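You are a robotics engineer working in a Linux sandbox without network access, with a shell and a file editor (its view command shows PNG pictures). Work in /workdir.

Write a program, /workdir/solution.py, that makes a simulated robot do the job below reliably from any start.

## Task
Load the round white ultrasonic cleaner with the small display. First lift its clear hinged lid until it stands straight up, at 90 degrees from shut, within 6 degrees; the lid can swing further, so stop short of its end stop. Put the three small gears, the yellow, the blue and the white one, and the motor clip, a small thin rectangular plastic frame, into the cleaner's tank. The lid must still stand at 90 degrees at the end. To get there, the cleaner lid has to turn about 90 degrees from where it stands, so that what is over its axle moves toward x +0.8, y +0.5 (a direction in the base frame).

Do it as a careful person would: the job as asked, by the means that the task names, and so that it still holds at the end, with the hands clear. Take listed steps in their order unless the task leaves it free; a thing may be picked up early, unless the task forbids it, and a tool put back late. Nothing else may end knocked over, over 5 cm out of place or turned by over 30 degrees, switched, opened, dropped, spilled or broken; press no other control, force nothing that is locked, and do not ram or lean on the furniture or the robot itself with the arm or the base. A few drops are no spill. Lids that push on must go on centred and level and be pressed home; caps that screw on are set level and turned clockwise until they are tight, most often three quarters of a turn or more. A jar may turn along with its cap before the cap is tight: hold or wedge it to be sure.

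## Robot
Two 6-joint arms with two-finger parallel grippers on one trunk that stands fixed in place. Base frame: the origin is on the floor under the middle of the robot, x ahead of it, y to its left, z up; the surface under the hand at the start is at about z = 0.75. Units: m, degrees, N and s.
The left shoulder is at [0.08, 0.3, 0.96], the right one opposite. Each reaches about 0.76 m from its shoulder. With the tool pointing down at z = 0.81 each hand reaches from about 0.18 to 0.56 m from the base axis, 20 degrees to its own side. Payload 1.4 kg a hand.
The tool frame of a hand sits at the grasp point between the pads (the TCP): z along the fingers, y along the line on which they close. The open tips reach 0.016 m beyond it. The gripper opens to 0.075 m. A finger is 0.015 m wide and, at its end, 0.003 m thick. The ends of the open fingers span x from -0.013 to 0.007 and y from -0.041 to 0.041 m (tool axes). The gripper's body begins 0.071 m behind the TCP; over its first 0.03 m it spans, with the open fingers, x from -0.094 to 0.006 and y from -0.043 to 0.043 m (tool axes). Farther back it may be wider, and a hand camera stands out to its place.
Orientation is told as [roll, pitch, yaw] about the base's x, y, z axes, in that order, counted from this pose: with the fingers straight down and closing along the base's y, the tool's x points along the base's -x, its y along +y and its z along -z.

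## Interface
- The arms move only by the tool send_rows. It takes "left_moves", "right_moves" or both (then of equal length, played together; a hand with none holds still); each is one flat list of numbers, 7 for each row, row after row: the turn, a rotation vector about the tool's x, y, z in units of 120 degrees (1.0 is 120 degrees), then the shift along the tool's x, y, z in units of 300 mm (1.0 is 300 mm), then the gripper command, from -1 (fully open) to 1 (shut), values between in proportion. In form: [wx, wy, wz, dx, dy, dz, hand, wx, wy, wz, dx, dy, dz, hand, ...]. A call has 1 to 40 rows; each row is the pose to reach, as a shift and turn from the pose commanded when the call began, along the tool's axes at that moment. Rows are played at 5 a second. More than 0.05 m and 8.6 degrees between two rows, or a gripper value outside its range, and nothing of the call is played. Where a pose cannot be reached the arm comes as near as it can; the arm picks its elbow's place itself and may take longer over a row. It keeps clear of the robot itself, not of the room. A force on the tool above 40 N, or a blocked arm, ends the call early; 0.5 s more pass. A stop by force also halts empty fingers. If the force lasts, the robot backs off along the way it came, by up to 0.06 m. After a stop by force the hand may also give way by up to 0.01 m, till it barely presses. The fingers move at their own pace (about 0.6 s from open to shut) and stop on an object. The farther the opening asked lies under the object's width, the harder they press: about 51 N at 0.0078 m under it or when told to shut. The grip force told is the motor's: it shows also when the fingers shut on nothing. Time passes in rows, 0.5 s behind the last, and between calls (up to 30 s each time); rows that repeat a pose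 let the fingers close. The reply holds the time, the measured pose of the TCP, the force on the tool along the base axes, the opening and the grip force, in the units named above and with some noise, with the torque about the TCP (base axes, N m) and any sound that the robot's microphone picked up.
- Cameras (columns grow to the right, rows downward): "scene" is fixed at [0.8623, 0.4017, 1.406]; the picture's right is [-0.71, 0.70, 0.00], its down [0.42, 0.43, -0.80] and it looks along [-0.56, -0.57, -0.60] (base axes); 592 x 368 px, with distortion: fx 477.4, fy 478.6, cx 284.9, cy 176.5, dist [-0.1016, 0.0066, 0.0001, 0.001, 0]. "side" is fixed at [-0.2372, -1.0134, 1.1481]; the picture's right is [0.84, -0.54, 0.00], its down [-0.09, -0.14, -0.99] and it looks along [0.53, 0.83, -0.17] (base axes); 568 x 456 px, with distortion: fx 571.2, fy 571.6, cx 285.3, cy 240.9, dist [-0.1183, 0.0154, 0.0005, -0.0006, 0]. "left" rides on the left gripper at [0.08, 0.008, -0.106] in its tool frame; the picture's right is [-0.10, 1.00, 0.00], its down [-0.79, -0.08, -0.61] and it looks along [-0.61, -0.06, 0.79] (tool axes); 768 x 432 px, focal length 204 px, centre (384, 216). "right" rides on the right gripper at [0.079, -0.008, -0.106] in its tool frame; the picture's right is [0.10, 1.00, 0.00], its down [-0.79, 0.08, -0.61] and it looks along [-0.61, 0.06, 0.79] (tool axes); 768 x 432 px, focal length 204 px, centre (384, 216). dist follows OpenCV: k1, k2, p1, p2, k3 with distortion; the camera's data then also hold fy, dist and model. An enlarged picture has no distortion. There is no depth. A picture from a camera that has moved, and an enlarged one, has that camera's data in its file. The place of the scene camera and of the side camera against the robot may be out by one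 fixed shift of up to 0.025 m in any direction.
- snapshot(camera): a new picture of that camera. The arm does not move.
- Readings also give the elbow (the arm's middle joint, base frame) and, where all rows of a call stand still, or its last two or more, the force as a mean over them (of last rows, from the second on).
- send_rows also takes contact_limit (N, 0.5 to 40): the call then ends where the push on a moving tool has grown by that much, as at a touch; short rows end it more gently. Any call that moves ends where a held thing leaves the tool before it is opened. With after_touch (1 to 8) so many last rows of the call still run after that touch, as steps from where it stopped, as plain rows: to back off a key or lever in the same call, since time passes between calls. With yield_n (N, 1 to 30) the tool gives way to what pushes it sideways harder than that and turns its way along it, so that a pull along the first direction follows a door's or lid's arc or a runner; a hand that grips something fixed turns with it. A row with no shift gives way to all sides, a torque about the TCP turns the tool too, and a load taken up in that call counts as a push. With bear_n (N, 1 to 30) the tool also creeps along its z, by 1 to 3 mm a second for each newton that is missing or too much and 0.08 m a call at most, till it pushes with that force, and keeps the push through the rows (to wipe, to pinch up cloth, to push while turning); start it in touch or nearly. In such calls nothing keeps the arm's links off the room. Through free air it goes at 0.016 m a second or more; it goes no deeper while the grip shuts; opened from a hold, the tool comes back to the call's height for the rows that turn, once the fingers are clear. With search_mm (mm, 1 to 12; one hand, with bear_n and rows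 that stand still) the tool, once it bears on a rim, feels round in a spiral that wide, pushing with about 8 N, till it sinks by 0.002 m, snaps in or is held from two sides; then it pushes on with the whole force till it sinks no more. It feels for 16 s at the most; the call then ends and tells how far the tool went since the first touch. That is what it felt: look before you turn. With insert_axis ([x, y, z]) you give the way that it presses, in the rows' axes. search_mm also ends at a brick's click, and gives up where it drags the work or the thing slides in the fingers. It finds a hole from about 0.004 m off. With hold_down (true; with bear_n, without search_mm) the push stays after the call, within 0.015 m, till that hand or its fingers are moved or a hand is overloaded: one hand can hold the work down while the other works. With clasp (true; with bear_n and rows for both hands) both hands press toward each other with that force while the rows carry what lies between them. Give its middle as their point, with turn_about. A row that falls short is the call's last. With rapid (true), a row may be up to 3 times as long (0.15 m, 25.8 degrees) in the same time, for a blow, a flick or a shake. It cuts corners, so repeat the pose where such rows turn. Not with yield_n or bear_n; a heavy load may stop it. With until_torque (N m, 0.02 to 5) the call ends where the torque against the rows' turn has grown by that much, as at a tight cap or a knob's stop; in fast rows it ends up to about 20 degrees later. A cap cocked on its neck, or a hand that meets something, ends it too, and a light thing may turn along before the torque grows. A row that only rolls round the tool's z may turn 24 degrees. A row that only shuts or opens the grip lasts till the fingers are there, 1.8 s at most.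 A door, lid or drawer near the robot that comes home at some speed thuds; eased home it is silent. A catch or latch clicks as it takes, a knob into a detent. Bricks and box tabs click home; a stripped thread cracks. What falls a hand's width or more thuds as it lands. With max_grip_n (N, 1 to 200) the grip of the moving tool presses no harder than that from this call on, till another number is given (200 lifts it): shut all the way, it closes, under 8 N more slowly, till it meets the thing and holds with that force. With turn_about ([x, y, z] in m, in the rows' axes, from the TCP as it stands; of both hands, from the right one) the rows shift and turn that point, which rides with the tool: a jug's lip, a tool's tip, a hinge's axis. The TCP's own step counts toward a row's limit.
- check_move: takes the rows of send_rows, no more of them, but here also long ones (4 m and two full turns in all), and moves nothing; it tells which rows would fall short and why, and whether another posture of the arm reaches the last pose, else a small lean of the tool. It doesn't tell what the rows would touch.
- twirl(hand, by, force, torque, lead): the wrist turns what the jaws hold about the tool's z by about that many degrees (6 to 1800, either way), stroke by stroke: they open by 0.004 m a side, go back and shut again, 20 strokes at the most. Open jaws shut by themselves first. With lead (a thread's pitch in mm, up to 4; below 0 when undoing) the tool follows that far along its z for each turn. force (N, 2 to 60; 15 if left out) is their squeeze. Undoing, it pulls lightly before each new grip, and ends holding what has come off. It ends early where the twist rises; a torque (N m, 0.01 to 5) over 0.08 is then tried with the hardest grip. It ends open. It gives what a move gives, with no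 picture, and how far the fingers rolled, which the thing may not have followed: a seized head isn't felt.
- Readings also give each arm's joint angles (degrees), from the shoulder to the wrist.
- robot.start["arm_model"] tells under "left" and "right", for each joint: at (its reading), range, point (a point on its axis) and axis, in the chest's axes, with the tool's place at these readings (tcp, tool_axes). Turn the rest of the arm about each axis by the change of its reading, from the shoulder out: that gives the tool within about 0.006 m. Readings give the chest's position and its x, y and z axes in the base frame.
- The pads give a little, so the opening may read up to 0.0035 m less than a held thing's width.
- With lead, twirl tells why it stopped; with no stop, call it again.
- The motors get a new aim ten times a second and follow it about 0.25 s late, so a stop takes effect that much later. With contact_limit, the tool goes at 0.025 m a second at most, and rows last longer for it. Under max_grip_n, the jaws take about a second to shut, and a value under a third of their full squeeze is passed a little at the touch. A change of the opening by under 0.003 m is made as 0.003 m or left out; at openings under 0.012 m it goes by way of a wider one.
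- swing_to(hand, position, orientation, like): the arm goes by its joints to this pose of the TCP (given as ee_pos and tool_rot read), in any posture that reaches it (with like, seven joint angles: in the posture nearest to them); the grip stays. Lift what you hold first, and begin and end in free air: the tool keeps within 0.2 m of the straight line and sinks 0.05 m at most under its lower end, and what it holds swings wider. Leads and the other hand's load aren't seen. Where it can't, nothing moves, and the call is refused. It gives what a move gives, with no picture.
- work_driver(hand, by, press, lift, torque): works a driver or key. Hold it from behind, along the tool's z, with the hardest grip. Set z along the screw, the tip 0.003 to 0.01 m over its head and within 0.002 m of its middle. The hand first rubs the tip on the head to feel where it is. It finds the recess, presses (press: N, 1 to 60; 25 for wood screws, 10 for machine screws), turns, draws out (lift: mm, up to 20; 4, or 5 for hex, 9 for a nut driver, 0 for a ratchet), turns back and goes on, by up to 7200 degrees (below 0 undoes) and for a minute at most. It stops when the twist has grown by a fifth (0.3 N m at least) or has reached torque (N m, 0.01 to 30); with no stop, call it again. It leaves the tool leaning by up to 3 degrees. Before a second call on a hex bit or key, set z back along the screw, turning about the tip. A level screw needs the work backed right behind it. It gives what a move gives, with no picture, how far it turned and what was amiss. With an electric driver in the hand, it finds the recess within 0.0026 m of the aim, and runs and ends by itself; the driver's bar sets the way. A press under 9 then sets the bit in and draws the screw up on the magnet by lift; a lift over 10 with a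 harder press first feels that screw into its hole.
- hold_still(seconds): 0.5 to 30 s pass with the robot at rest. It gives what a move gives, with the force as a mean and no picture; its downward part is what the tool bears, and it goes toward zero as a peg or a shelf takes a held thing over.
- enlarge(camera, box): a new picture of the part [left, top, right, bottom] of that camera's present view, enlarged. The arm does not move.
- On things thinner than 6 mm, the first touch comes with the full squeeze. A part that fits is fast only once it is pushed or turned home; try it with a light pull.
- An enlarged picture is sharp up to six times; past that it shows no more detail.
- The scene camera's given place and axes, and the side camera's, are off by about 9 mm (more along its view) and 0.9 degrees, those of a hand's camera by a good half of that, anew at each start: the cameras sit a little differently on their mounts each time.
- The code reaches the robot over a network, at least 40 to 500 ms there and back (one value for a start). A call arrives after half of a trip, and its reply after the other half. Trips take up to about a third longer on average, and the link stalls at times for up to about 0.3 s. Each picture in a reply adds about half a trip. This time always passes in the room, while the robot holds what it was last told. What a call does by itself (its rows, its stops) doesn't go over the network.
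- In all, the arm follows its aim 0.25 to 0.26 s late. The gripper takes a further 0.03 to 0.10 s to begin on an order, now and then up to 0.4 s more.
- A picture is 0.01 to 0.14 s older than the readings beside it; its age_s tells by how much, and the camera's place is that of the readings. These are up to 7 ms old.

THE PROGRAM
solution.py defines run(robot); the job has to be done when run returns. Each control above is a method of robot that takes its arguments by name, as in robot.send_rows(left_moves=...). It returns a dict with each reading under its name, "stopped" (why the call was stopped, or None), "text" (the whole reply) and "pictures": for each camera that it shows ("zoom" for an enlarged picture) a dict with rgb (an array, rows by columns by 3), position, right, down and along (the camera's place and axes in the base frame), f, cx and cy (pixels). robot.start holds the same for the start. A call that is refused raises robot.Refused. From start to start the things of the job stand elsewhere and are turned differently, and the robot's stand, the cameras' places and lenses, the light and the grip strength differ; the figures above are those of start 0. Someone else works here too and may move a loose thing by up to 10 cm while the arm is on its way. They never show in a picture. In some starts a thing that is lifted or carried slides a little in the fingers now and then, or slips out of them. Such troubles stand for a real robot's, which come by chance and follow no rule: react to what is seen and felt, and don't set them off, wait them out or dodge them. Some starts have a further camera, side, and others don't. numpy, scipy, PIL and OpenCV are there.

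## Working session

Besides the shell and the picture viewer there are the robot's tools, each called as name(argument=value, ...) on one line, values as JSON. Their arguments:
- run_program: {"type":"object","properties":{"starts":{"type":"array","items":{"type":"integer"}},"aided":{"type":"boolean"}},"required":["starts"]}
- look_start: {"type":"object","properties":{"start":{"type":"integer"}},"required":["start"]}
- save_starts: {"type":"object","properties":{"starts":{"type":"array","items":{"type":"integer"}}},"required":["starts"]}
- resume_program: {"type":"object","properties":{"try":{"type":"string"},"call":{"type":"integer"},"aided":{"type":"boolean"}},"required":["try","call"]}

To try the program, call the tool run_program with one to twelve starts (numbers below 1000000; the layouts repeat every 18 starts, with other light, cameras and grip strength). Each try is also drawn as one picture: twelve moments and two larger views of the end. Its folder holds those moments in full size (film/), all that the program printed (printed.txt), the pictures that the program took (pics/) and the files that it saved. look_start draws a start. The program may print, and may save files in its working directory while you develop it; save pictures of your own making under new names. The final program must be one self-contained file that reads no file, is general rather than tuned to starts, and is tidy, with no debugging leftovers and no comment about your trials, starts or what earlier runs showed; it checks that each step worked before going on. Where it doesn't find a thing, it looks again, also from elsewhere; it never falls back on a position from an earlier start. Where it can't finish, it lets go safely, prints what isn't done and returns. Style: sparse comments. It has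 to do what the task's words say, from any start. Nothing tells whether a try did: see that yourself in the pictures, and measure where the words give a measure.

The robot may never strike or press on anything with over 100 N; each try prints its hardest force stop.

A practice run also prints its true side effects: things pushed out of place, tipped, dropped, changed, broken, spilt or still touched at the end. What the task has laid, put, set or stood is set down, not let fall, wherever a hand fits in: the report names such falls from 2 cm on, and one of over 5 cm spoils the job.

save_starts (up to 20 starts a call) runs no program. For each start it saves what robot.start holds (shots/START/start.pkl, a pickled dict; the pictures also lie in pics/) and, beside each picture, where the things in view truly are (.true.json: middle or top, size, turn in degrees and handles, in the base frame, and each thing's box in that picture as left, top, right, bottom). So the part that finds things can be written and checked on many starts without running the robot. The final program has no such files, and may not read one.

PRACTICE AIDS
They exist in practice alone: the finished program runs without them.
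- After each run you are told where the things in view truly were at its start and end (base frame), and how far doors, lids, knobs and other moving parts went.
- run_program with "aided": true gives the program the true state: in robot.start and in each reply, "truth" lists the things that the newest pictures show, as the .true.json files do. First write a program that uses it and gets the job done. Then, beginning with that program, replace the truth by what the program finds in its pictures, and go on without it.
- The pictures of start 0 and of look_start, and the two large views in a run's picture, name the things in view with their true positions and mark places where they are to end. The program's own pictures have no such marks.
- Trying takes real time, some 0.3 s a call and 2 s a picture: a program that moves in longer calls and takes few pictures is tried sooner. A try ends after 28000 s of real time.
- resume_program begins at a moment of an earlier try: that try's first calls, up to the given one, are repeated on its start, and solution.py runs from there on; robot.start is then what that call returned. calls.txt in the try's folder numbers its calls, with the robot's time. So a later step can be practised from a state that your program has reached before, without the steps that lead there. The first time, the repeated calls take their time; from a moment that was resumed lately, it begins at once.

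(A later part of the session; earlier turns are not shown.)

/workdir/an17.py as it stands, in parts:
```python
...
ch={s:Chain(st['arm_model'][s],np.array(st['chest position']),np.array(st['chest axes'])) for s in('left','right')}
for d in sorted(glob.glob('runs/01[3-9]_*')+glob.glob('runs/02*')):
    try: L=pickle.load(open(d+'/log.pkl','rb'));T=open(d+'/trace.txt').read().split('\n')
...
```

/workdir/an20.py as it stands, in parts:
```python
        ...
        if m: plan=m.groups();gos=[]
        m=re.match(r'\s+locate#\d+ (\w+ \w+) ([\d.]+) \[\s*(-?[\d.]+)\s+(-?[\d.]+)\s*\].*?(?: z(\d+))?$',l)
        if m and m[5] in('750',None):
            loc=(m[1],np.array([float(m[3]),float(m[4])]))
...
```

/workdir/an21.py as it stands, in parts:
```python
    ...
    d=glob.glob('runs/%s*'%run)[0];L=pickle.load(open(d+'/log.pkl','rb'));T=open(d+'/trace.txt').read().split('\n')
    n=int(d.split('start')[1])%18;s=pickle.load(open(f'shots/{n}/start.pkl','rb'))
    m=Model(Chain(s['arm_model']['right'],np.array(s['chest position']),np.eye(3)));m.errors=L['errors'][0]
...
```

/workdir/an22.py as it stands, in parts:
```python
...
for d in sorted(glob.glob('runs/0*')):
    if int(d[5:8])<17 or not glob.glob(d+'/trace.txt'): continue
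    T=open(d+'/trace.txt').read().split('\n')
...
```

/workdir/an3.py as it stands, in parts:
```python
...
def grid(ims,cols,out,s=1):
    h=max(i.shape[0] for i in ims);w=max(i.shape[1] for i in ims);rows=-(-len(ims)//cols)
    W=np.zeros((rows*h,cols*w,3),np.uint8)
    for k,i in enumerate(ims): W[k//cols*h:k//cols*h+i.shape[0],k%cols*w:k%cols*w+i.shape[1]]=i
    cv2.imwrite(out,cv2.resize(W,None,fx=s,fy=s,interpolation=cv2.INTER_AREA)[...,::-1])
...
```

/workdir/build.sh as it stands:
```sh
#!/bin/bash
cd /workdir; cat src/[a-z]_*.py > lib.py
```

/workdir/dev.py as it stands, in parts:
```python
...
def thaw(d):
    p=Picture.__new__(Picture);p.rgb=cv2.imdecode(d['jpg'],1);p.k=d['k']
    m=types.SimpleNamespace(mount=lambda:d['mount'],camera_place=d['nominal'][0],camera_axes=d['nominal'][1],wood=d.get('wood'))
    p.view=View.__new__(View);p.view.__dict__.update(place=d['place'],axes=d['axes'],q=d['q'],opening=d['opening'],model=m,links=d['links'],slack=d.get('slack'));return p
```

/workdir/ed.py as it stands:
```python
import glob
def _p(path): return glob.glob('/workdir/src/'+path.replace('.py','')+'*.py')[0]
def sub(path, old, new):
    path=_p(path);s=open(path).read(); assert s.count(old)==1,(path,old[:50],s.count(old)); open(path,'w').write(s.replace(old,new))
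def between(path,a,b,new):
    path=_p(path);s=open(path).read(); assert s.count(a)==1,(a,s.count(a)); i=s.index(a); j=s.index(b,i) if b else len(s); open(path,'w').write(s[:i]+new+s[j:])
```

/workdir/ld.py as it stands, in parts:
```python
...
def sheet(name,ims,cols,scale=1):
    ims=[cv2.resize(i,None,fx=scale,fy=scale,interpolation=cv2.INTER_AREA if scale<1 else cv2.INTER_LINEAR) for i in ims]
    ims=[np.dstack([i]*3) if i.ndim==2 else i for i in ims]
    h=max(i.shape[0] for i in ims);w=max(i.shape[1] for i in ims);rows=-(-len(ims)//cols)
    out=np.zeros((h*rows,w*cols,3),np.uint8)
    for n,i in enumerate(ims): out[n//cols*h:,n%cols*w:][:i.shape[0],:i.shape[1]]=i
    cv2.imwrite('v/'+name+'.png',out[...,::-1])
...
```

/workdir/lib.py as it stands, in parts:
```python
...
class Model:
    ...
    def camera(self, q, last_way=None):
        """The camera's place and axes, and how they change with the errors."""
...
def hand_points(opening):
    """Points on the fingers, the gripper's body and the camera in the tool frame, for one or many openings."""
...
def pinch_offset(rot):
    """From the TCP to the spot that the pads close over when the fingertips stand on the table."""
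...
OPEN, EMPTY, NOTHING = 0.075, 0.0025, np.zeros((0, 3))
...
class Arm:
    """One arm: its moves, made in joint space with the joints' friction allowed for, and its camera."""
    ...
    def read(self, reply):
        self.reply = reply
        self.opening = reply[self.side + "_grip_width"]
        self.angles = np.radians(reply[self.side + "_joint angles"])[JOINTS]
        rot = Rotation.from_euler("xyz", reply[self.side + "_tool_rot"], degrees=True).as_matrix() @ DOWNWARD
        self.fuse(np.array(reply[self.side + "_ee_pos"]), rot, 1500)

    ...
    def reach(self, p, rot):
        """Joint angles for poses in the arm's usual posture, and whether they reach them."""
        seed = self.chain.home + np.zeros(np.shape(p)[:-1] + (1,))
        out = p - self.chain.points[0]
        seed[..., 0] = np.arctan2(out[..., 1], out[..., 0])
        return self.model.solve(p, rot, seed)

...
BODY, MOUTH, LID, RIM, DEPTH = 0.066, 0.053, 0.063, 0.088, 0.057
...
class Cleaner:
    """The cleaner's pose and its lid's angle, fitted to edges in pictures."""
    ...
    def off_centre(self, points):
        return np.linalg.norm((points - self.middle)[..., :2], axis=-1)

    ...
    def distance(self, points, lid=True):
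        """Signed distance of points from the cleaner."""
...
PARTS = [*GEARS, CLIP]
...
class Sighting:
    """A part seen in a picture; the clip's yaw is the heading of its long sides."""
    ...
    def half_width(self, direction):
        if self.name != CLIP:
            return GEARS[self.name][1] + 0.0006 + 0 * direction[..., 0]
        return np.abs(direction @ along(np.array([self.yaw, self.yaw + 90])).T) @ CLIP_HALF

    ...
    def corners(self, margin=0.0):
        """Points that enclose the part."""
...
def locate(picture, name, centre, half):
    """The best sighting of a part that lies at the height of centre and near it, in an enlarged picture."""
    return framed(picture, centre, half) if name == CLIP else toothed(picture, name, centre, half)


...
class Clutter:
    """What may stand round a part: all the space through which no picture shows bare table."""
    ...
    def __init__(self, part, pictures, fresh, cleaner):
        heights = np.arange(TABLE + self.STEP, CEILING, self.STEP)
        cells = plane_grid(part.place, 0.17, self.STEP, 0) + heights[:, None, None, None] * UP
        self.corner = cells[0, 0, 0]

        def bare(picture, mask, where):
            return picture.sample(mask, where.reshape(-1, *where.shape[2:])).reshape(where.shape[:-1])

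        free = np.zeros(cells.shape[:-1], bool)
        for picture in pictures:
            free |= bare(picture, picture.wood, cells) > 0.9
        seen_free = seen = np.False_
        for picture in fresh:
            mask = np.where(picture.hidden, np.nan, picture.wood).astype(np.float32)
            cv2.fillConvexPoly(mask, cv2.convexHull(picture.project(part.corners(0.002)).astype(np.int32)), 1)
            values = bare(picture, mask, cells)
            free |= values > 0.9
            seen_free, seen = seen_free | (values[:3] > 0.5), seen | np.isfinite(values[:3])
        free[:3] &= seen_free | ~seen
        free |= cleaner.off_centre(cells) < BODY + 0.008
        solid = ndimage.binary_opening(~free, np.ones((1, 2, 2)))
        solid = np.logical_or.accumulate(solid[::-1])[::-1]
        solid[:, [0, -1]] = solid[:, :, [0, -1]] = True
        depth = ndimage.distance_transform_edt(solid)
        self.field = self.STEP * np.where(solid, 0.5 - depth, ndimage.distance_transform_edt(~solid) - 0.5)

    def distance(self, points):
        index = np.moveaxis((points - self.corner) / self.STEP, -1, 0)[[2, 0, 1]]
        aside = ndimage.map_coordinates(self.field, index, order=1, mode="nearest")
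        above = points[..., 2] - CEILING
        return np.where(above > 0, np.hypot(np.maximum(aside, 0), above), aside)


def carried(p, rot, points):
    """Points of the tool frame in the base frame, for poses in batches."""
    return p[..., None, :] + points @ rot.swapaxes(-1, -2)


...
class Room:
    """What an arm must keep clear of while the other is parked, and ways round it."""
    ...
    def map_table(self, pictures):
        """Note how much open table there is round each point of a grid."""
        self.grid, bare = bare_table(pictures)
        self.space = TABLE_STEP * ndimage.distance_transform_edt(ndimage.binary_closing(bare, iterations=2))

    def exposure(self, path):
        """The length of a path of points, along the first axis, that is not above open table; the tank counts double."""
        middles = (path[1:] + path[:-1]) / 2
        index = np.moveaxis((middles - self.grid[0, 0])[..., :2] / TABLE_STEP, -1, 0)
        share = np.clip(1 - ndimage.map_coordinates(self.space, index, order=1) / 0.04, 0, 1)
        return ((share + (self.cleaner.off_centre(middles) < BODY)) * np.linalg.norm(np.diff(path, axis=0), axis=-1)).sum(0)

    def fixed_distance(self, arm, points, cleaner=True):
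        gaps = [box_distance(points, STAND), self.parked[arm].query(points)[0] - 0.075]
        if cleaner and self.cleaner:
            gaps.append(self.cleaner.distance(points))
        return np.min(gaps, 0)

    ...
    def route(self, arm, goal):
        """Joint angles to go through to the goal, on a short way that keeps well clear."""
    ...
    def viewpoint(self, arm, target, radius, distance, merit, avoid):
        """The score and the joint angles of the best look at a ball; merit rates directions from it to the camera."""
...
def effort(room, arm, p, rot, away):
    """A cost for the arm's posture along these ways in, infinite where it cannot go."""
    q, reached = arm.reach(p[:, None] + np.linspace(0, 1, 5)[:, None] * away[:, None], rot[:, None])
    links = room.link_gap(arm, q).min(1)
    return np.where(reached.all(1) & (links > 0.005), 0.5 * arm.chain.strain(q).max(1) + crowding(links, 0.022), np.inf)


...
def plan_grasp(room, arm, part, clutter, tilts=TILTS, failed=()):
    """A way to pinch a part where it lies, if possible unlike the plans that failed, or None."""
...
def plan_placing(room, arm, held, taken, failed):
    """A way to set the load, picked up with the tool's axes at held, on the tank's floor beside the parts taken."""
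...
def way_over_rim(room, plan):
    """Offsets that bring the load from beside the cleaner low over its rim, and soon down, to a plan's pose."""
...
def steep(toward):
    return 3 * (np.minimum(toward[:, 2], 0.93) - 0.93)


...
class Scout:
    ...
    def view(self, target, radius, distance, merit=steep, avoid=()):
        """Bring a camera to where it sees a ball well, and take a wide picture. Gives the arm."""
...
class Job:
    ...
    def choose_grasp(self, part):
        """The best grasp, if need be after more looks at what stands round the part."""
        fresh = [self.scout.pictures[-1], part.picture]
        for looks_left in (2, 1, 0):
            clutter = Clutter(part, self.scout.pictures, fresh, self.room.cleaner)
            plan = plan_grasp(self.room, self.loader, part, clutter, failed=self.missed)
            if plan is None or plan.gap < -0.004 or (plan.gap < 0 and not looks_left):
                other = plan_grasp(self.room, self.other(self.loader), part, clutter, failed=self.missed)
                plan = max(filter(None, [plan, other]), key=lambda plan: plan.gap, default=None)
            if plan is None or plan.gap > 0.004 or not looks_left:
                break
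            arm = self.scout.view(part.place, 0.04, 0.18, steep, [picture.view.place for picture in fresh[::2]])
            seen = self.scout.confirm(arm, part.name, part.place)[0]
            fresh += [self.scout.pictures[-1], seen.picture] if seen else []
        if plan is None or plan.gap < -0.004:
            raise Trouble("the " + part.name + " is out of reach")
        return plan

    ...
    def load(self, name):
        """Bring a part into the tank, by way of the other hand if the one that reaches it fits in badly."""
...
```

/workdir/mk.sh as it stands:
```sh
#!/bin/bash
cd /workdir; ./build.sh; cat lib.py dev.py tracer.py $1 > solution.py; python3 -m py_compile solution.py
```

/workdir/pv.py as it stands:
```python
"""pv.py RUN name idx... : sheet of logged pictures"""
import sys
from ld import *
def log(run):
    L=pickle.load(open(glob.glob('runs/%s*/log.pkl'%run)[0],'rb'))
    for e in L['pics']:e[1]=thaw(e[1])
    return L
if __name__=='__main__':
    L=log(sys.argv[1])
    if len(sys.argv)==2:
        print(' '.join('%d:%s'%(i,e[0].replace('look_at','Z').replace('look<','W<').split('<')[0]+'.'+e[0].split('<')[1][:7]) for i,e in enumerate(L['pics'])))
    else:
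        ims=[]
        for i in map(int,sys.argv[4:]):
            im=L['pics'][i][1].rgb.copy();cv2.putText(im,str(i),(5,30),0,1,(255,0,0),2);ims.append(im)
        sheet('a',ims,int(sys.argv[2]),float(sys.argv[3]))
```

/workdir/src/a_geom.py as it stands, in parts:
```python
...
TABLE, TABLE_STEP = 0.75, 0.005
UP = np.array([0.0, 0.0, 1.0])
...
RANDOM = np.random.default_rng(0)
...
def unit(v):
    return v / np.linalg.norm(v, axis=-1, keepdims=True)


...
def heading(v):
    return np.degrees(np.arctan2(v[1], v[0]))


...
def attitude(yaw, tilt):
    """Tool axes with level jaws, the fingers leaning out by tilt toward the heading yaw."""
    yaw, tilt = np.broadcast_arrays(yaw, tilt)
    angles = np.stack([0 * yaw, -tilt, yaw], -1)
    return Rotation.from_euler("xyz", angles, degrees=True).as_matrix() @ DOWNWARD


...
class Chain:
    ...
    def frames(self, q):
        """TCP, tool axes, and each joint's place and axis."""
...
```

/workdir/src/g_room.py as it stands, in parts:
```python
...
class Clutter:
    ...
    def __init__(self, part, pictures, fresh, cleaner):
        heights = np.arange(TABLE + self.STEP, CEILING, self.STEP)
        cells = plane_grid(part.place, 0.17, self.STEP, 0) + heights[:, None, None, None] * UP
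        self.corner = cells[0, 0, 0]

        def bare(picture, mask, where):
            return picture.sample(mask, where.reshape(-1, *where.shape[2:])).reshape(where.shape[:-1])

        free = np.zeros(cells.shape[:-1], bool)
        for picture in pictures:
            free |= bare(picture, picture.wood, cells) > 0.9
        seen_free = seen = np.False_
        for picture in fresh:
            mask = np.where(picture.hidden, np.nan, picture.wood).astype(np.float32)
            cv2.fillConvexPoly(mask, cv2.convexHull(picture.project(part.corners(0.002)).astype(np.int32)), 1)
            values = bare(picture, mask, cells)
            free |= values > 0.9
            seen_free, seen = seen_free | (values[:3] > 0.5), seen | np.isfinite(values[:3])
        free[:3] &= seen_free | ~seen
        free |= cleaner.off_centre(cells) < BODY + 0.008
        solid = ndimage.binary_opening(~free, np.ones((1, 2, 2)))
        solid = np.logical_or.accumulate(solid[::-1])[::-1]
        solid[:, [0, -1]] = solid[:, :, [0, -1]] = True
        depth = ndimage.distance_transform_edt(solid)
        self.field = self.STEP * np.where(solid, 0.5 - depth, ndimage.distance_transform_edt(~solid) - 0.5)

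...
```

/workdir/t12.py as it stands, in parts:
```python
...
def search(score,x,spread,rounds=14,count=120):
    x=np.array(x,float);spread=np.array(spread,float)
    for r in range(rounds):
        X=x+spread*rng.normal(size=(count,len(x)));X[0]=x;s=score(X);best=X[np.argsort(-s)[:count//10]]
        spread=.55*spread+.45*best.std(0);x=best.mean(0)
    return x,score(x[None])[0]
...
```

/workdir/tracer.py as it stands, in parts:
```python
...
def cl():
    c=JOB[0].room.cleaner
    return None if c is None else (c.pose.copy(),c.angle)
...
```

```bash
cd /workdir; cat > t42.py <<'E'
"""t42.py: offline plans with logged maps; draws the carries"""
import sys,types,time,re
from pv import *
np.set_printoptions(precision=0,suppress=True,linewidth=220)
RUNS={}
for d in sorted(glob.glob('runs/01[3-9]*')+glob.glob('runs/02*')):
    if glob.glob(d+'/log.pkl') and len(set(re.findall(r'locate#\d+ (\w+)',open(d+'/trace.txt').read())))==4: RUNS[int(d.split('start')[1])%18]=d
ims=[]
for n in map(int,sys.argv[2:]):
    if n not in RUNS: print(n,'no log');continue
    d=RUNS[n];L=pickle.load(open(d+'/log.pkl','rb'));T=open(d+'/trace.txt').read()
    s=pickle.load(open(f'shots/{n}/start.pkl','rb'));rb=types.SimpleNamespace(start=s)
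    arms=[Arm(rb,'right'),Arm(rb,'left')]
    for a,e in zip(arms,L['errors']):a.model.errors=e
    room=Room(arms);c=Cleaner((0,0),90.);c.pose=L['cleaner'][0];room.cleaner=c;taken=[];out=[]
    im=None
    for name in PARTS:
        m=[m for m in re.finditer(r'locate#(\d+) '+name+r' ([\d.]+) \[\s*(-?[\d.]+)\s+(-?[\d.]+)\s*\].*\n\s+plan_grasp',T)]
        if not m: continue
        m=m[0];k=int(m[1]);P=[thaw(e[1]) for e in L['pics'][:k] if not e[0].startswith('look_at')];Z=thaw(L['pics'][k][1])
        room.map_table(P)
        if im is None: im=cv2.resize(np.dstack([np.uint8(40+160*np.clip(room.space/.04,0,1))]*3),None,fx=3,fy=3);im[cv2.resize(np.uint8(c.off_centre(room.grid)<BODY),None,fx=3,fy=3)>0]=(0,90,255)
        part=locate(Z,name,np.array([float(m[3]),float(m[4]),750])/1000,.004);cl=Clutter(part,P,[P[-1],Z],c)
        for a in arms:
            g=plan_grasp(room,a,part,cl)
            if g is None or g.gap<-.004: out.append(name[0]+' none');continue
            a.opening,a.load=2*part.half_width(g.rot[:,1]),(part.corners()-g.p)@g.rot;a.q=a.reach(g.p+g.away,g.rot)[0]
            pl=plan_placing(room,a,g.rot,taken,[])
            if pl is None: out.append('%s t%.0f g%.0f noplace'%(name[0],g.tilt,g.gap*1e3));continue
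            t=time.time();w=way_over_rim(room,pl)
            goal=a.reach(pl.p+w[0],pl.rot)[0];r=room.route(a,goal);t2=time.time()
            q=np.vstack([np.linspace(x,y,40) for x,y in zip([a.q]+r,r)]);p,R=a.model.frames(q)[:2];tr=p+R@a.load.mean(0)
            spot=pl.p+pl.rot@a.load.mean(0);ww=np.vstack([np.linspace(x,y,30) for x,y in zip(w,w[1:])]);path=spot+ww
            high=(c.off_centre(path)<MOUTH)&(path[:,2]-.787>.05);ex=(np.linalg.norm(np.diff(path,axis=0),axis=1)*high[1:]).sum()
            out.append('%s t%.0f g%.0f/%.0f w%d high%.0f ex%.0f/%.0f(%d) %.0fs'%(name[0],g.tilt,g.gap*1e3,pl.gap*1e3,len(w),ex*1e3,1e3*room.exposure(tr),1e3*np.linalg.norm(np.diff(tr,axis=0),axis=1).sum(),len(r),t2-t))
            px=np.int32((np.vstack([tr,path])-room.grid[0,0])[:,1::-1]/TABLE_STEP*3+1);cv2.polylines(im,[px],False,dict(y=(255,220,0),b=(0,255,255),w=(255,255,255),m=(255,0,0))[name[0]],1)
            taken.append(Sighting(part.name,spot,0));a.load=NOTHING;break
    print(n,' | '.join(out),flush=True)
    im=np.ascontiguousarray(im[::-1,::-1][110:450,80:440]);cv2.putText(im,str(n),(5,20),0,.7,(255,255,0),2);ims.append(im)
sheet(sys.argv[1],ims,3,1)
E
(python3 t42.py a 0 1 2 3 4 5 6 7 8 > /tmp/o1 2>&1 &  python3 t42.py b 9 10 11 12 13 14 15 16 17 > /tmp/o2 2>&1; wait); cat /tmp/o1 /tmp/o2
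```

```text
0 y t10 g22/9 w3 high49 ex0/173(2) 2s | b t10 g40/7 w3 high48 ex0/173(2) 1s | w t20 g23/8 w3 high48 ex0/177(2) 1s | m t10 g25/4 w3 high58 ex0/250(2) 1s
1 y t45 g-4/7 w3 high42 ex0/191(2) 1s | b t10 g49/8 w3 high39 ex0/251(2) 1s | w t10 g9/7 w3 high39 ex0/228(2) 1s | m t10 g6/6 w3 high56 ex0/292(2) 2s
2 y t30 g8/10 w3 high38 ex0/92(2) 3s | b t10 g4/10 w3 high40 ex5/308(2) 1s | w t10 g41/6 w3 high38 ex0/94(1) 1s | m t10 g33/7 w3 high59 ex0/218(2) 1s
3 y t10 g9/9 w3 high43 ex0/93(1) 0s | b t10 g49/7 w3 high44 ex0/153(2) 1s | w t15 g15/8 w3 high44 ex1/291(2) 1s | m t-5 g9/4 w3 high57 ex0/279(2) 1s
4 y t10 g40/6 w3 high46 ex0/171(2) 2s | b t5 g9/7 w3 high36 ex0/227(2) 2s | w t30 g8/7 w3 high42 ex1/196(2) 1s | m t10 g8/6 w3 high55 ex23/180(2) 1s
Traceback (most recent call last):
  File "/workdir/t42.py", line 15, in <module>
    room=Room(arms);c=Cleaner((0,0),90.);c.pose=L['cleaner'][0];room.cleaner=c;taken=[];out=[]
  File "/workdir/lib.py", line 1066, in __init__
    p, rot, joints, axes = other.model.frames(other.chain.home)
                           ~~~~~~~~~~~~~~~~~~^^^^^^^^^^^^^^^^^^
  File "/workdir/lib.py", line 169, in frames
    return (p + rot @ e[TOOL]) @ lean.T + shift, lean @ rot, points @ lean.T + shift, axes @ lean.T
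                ~~~~^~~~~~~~~
ValueError: matmul: Input operand 1 has a mismatch in its core dimension 0, with gufunc signature (n?,k),(k,m?)->(n?,m?) (size 0 is different from 3)
9 no log
10 y t10 g36/10 w3 high41 ex0/132(2) 1s | b t10 g9/8 w3 high49 ex2/227(2) 1s | w t45 g1/7 w3 high41 ex0/315(2) 1s | m t10 g26/6 w3 high53 ex0/183(1) 1s
11 y t25 g14/6 w3 high42 ex0/160(2) 1s | b t10 g37/7 w3 high42 ex0/199(2) 2s | w t5 g-1/5 w3 high50 ex1/286(2) 2s | m t10 g52/4 w3 high53 ex0/290(2) 2s
12 no log
13 y t15 g9/7 w3 high43 ex1/129(2) 2s | b t10 g37/7 w3 high42 ex0/220(2) 1s | w t15 g17/6 w3 high37 ex0/229(2) 2s | m t-10 g8/3 w3 high51 ex0/306(2) 2s
14 y t5 g5/10 w3 high53 ex19/45(1) 2s | b t45 g8/10 w3 high33 ex24/381(2) 1s | w t20 g14/12 w3 high35 ex22/293(3) 2s | m none | m t50 g3 noplace
15 y t10 g12/7 w3 high46 ex0/195(2) 1s | b t30 g1/7 w3 high40 ex1/255(2) 1s | w t10 g12/7 w3 high47 ex0/155(2) 1s | m t-10 g9/4 w3 high53 ex3/283(2) 1s
16 no log
17 y t30 g9/7 w3 high44 ex0/212(2) 1s | b t45 g8/6 w3 high36 ex0/92(2) 1s | w t10 g18/5 w3 high44 ex0/82(1) 1s | m t10 g17/7 w3 high54 ex0/188(2) 1s
```

```bash
cd /workdir; cat > t43.py <<'E'
"""t43.py RUN name k: grasp gaps by yaw and tilt"""
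import sys,types,time,re
from pv import *
np.set_printoptions(precision=0,suppress=True,linewidth=220)
d=glob.glob('runs/%s*'%sys.argv[1])[0];name=sys.argv[2];k=int(sys.argv[3]);n=int(d.split('start')[1])%18
L=pickle.load(open(d+'/log.pkl','rb'));T=open(d+'/trace.txt').read()
s=pickle.load(open(f'shots/{n}/start.pkl','rb'));rb=types.SimpleNamespace(start=s)
arms=[Arm(rb,'right'),Arm(rb,'left')]
for a,e in zip(arms,L['errors']):a.model.errors=e
room=Room(arms);c=Cleaner((0,0),90.);c.pose=L['cleaner'][0];room.cleaner=c
m=re.search(r'locate#%d '%k+name+r' ([\d.]+) \[\s*(-?[\d.]+)\s+(-?[\d.]+)\s*\]',T)
P=[thaw(e[1]) for e in L['pics'][:k] if not e[0].startswith('look_at')];Z=thaw(L['pics'][k][1])
fresh=[thaw(e[1]) for e in L['pics'][int(sys.argv[4]):k+1]]
part=locate(Z,name,np.array([float(m[2]),float(m[3]),750])/1000,.004);cl=Clutter(part,P,fresh,c);arm=arms[0]
radial=heading(part.place-arm.chain.points[0]);print('radial',radial)
Y=np.arange(-72,73,12);print('     ',' '.join('%7d'%y for y in Y+radial))
for t in range(10,51,5):
    rot=attitude(radial+Y,t);p=part.place-pinch_offset(rot);away=unit(UP-rot[:,:,2]);away*=.095/away[:,2:]
    op=2*(part.half_width(rot[:,:,1])+.004);H=carried(p,rot,hand_points(op));cam=hand_points(0)[:,0]>.03
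    g=np.min([cl.distance(H+sh*away[:,None]) for sh in(0,.15,.4,.7,1)],0)*1e3;e=effort(room,arm,p,rot,away)
    print('t%3d '%t,' '.join('%3d/%3d'%(a[~cam].min(),a[cam].min()) if np.isfinite(x) else '      .' for a,x in zip(g,e)))
h=(cl.field<0).sum(0)*2.5;im=cv2.resize(np.uint8(255-h*3.5)[::-1,::-1],None,fx=3,fy=3,interpolation=0)
sheet('a',[P[-1].rgb,im],2,.9)
E
python3 t43.py 020_start91 'yellow gear' 20 15
```

```text
radial 17.601829986279384
          -54     -42     -30     -18      -6       5      17      29      41      53      65      77      89
t 10        .       .       .       .       .       .       .       .       .       .       .       .       .
t 15        .       .       .       .       .       .       .       .       .       .       .       .       .
t 20        .       .       .       .       .       .       .       .       .       .       .       .       .
t 25        .       .       .       .  -4/ 25  -6/ 25  -6/ 27  -6/ 34  -6/ 19       .       .       .       .
t 30        .       . -11/ 22 -10/ 14  -5/ 13  -5/ 13  -6/ 14  -6/ 21  -6/ 13  -8/  0  -8/  0       .       .
t 35        .       . -13/ 13  -9/  3  -6/  0  -7/  0  -5/  2  -6/ 12  -6/ 10  -6/ -6  -3/ -2       .       .
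t 40        . -12/ 24 -14/  5  -7/ -1  -7/ -1  -6/ -1  -4/ -1  -3/  4  -5/  6  -3/-10   0/ -8   4/ -1       .
t 45        . -15/ 14 -15/  1  -6/ -1  -8/ -1  -6/ -1  -3/ -1  -3/  0  -2/  2   0/-13   5/-14   7/ -4       .
t 50        . -18/ 10 -13/ -1  -8/ -1  -8/ -1  -3/ -1  -2/ -1  -1/ -1   0/  1   4/-23   7/-21   8/-11       .
```

View /workdir/v/a.png

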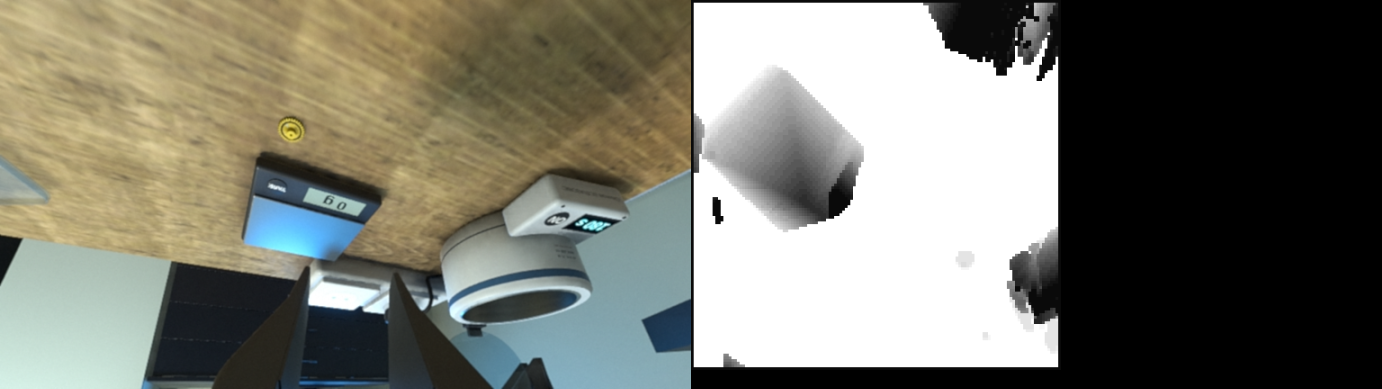

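```bash
cd /workdir; cat > /tmp/e.py <<'E'
from ed import *
sub('g_room','''        solid[:, [0, -1]] = solid[:, :, [0, -1]] = True
''','''        near = np.linalg.norm((cells - part.place)[..., :2], axis=-1) < 0.05
        self.looming = RANDOM.permutation(cells[solid & near & (cells[..., 2] > TABLE + 0.015)])[:200]
        solid[:, [0, -1]] = solid[:, :, [0, -1]] = True
''')
between('g_room','    def exposure(self, path):','    def fixed_distance(','''    def space_at(self, points):
        index = np.moveaxis((points - self.grid[0, 0])[..., :2] / TABLE_STEP, -1, 0)
        return ndimage.map_coordinates(self.space, index, order=1)

    def exposure(self, path):
        """The length of a path of points, along the first axis, that is not above open table; the tank counts double."""
        middles = (path[1:] + path[:-1]) / 2
        share = np.clip(1 - self.space_at(middles) / 0.04, 0, 1) + (self.cleaner.off_centre(middles) < BODY)
        return (share * np.linalg.norm(np.diff(path, axis=0), axis=-1)).sum(0)

    def against_table(self, points, toward):
        """The share of points that have open table behind them, as seen from each of some directions."""
        behind = points - toward[:, None] * (points[:, 2:] - TABLE) / np.maximum(toward[:, None, 2:], 0.01)
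        return (self.space_at(behind) > 0.004).sum(1) / max(len(points), 1)

''')
sub('i_job','''            arm = self.scout.view(part.place, 0.04, 0.18, steep, [picture.view.place for picture in fresh[::2]])
''','''
            def telling(toward):
                return 0.5 * steep(toward) + 4 * self.room.against_table(clutter.looming, toward)
            arm = self.scout.view(part.place, 0.04, 0.18, telling, [picture.view.place for picture in fresh[::2]])
''')
E
python3 /tmp/e.py; ./build.sh; cat >> t43.py <<'E'
room.map_table(P);arm.opening=.03
for w in (4,8):
  for a in arms:
    mer=lambda t:0.5*steep(t)+w*room.against_table(cl.looming,t)
    sc,q=room.viewpoint(a,part.place,.04,.18,mer,[P[-1].view.place]);eye=a.model.camera(q)[0];t=unit(eye-part.place)
    print(a.side,'score %.1f'%sc,'eye',(eye-part.place)*1000,'share %.2f'%room.against_table(cl.looming,t[None])[0],np.degrees(q),len(cl.looming))
print([ '%.2f'%room.against_table(cl.looming,unit(p.view.place-part.place)[None])[0] for p in P])
E
python3 t43.py 020_start91 'yellow gear' 16 15 | tail -5;  python3 t43.py 020_start105 'blue gear' 23 22; grep -B1 "plan_grasp" runs/019_start82/trace.txt runs/019_start83/trace.txt | grep "locate.*white"
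```

```text
right score 1.5 eye [-59.  54. 228.] share 0.83 [12. 47. 64. 46. 97. 96.] 200
left score 1.7 eye [-74. 154. 191.] share 0.97 [ 38.  61.  37.  39.  81. -49.] 200
right score 5.5 eye [-48. 113. 232.] share 0.94 [ 18.  58.  44.  58. 101. 102.] 200
left score 5.7 eye [-137.  153.  152.] share 0.97 [ 35.  53.  58.  23.  79. -11.] 200
['0.01', '0.01', '0.04', '0.39', '0.15', '0.10', '0.14', '0.07', '0.07', '0.88', '0.76', '0.48', '0.86', '0.62']
radial 4.670347049415309
          -67     -55     -43     -31     -19      -7       4      16      28      40      52      64      76
t 10   -7/ 58 -11/ 63 -14/ 50 -12/ 40  -9/ 38  -9/ 36 -11/ 36 -12/ 38 -10/ 41  -8/ 48  -6/ 60  -4/ 59  -3/ 55
t 15   -8/ 46  -9/ 55 -11/ 47  -9/ 34  -7/ 30  -6/ 29  -8/ 29  -9/ 31 -10/ 37  -7/ 46  -4/ 57  -5/ 48  -2/ 43
t 20   -8/ 36  -7/ 46  -8/ 45  -6/ 30  -4/ 22  -4/ 21  -6/ 21  -8/ 25  -9/ 35  -5/ 46  -4/ 49  -3/ 38  -3/ 32
t 25   -7/ 29  -6/ 39  -6/ 45  -3/ 28  -2/ 17  -3/ 15  -4/ 15  -7/ 23  -6/ 34  -6/ 46  -5/ 42  -2/ 31  -4/ 25
t 30   -4/ 16  -5/ 27  -4/ 39  -2/ 23   0/ 15  -2/ 13  -3/ 13  -5/ 14  -3/ 20  -6/ 35  -4/ 30  -4/ 18  -2/ 13
t 35   -3/  6  -3/ 19  -2/ 31  -1/ 14   0/  3   1/  0  -1/  0  -2/  2  -3/ 11  -3/ 27  -3/ 22  -4/  8  -3/  0
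t 40   -2/ -1   0/ 11  -2/ 25  -1/  6   0/ -1   3/ -1   1/ -1  -1/ -1  -3/  3  -2/ 20  -2/ 15  -1/  0  -5/ -1
t 45   -1/ -1  -1/  5  -1/ 16   0/  2   3/ -1   3/ -1   4/ -1   2/ -1  -1/  0  -3/ 11  -1/  6  -1/ -1  -4/ -1
t 50   -1/ -1  -1/ -1  -1/ 12  -5/ -1  -1/ -1  -3/ -1   1/ -1  -2/ -1  -2/ -1  -1/  7  -1/  0  -1/ -1  -2/ -1
right score 2.1 eye [  20. -114.  230.] share 1.00 [  3.  31.  87.  70.  79. -72.] 200
left score -inf eye [-213.   73.  191.] share 0.26 [ 64.  38.  91.  30.  91. 116.] 200
right score 6.2 eye [ 30. -92. 210.] share 1.00 [  6.  24.  98.  62.  72. -85.] 200
left score -inf eye [-316.  478.   73.] share 0.00 [ 33. 114. 156. -86.   4. 116.] 200
['0.80', '0.69', '0.34', '0.13', '0.53', '0.57', '1.00', '0.99', '0.41', '0.08', '0.18', '0.06', '0.35', '0.43', '0.34', '0.58', '0.30', '0.75']
runs/019_start82/trace.txt-  locate#44 white gear 1.02 [ 701.1 -189.1] off [1. 0.] links 7 el 61 z750
runs/019_start83/trace.txt-  locate#115 white gear 0.65 [ 544.2 -212.9] off [ 0.5 -0.8] links 7 el 72 z750
runs/019_start83/trace.txt-  locate#117 white gear 1.15 [ 544.4 -212.9] off [0.2 0. ] links 7 el 67 z750
```

```bash
cd /workdir; sed -i 's/plane_grid(part.place, 0.17, self.STEP, 0)/plane_grid(part.place, 0.23, self.STEP, 0)/' src/g_room.py; ./build.sh; time python3 t43.py 020_start91 'yellow gear' 20 15 | head -12;  python3 t43.py 020_start105 'blue gear' 27 22 | head -12
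```

```text
radial 17.601829986279384
          -54     -42     -30     -18      -6       5      17      29      41      53      65      77      89
t 10        .       .       .       .       .       .       .       .       .       .       .       .       .
t 15        .       .       .       .       .       .       .       .       .       .       .       .       .
t 20        .       .       .       .       .       .       .       .       .       .       .       .       .
t 25        .       .       .       .  -4/ 65  -6/ 72  -6/ 71  -6/ 44  -6/ 19       .       .       .       .
t 30        .       . -11/ 49 -10/ 59  -5/ 60  -5/ 59  -6/ 59  -6/ 40  -6/ 13  -8/  0  -8/  0       .       .
t 35        .       . -13/ 47  -9/ 55  -6/ 48  -7/ 47  -5/ 47  -6/ 37  -6/ 10  -6/ -6  -3/ -2       .       .
t 40        . -12/ 38 -14/ 38  -7/ 45  -7/ 38  -6/ 36  -4/ 36  -3/ 26  -5/  6  -3/-10   0/ -8   4/  2       .
t 45        . -15/ 29 -15/ 29  -6/ 38  -8/ 31  -6/ 28  -3/ 29  -3/ 15  -2/  2   0/-13   5/-14   7/ -4       .
t 50        . -18/ 21 -13/ 21  -8/ 30  -8/ 21  -3/ 14  -2/ 17  -1/ 10   0/  1   4/-23   7/-21   8/-11       .
right score 1.7 eye [-68.  95. 215.] share 0.91 [ 18.  48.  61.  44. 111.  91.] 200
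radial 4.581439135357442
          -67     -55     -43     -31     -19      -7       4      16      28      40      52      64      76
t 10   -7/ 82 -11/ 68 -14/ 56 -12/ 44  -9/ 38  -8/ 36 -11/ 37 -12/ 41 -10/ 49  -7/ 54  -6/ 61  -2/ 69  -3/ 68
t 15   -8/ 83  -9/ 67 -11/ 53  -9/ 39  -6/ 30  -7/ 30  -8/ 30  -9/ 34 -10/ 46  -6/ 52  -3/ 59  -4/ 69  -1/ 67
t 20   -8/ 84  -7/ 67  -8/ 52  -6/ 35  -3/ 22  -5/ 21  -5/ 21  -8/ 28  -9/ 45  -5/ 51  -4/ 58  -3/ 69  -2/ 67
t 25   -7/ 82  -5/ 68  -6/ 52  -3/ 33  -1/ 17  -3/ 14  -4/ 15  -7/ 24  -5/ 44  -6/ 52  -5/ 59  -2/ 71  -4/ 68
t 30   -4/ 72  -5/ 71  -3/ 54  -1/ 35   1/ 18  -2/ 14  -3/ 16  -6/ 25  -3/ 43  -6/ 51  -3/ 61  -4/ 73  -2/ 67
t 35   -3/ 62  -3/ 68   0/ 51   2/ 34   4/ 14   1/  5  -1/  4  -4/ 21  -4/ 33  -3/ 50  -3/ 59  -5/ 65  -3/ 57
t 40   -2/ 53   0/ 66   3/ 41   5/ 33   7/  7   4/ -2   1/ -3  -1/ 14  -3/ 26  -2/ 47  -2/ 56  -2/ 55  -5/ 47
t 45    0/ 44   3/ 59   4/ 34   4/ 26  10/  4   7/ -5   4/ -6   2/  5  -1/ 14  -3/ 41  -1/ 55  -1/ 47  -5/ 37
t 50    3/ 33   5/ 48   6/ 30  -1/ 16   6/ -4   4/-15   4/-13   2/ -2   0/  9  -1/ 34  -1/ 53  -1/ 36  -2/ 27
right score 2.3 eye [ 53. -52. 260.] share 0.99 [ 16.  33.  87.  62. 103. -69.] 200
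real	0m5.053s
user	0m4.845s
sys	0m0.484s
```

```bash
cd /workdir; ./mk.sh; timeout 500 python3 mock2.py 1:1 2>&1 | tail
```

```text
mock: slip yellow gear
mock: set yellow gear inside True drop 15
mock: set blue gear inside True drop 14
mock: set white gear inside True drop 14
mock: set motor clip inside True drop 16
clock 161 cpu 58 pics 49 mb 411 ['KIN right 90.0', 'LID 90.0 true -0.0', 'arm was stopped: held thing left tool pl', 'LID 90.0 true -0.0']
1 lid 90.2
```

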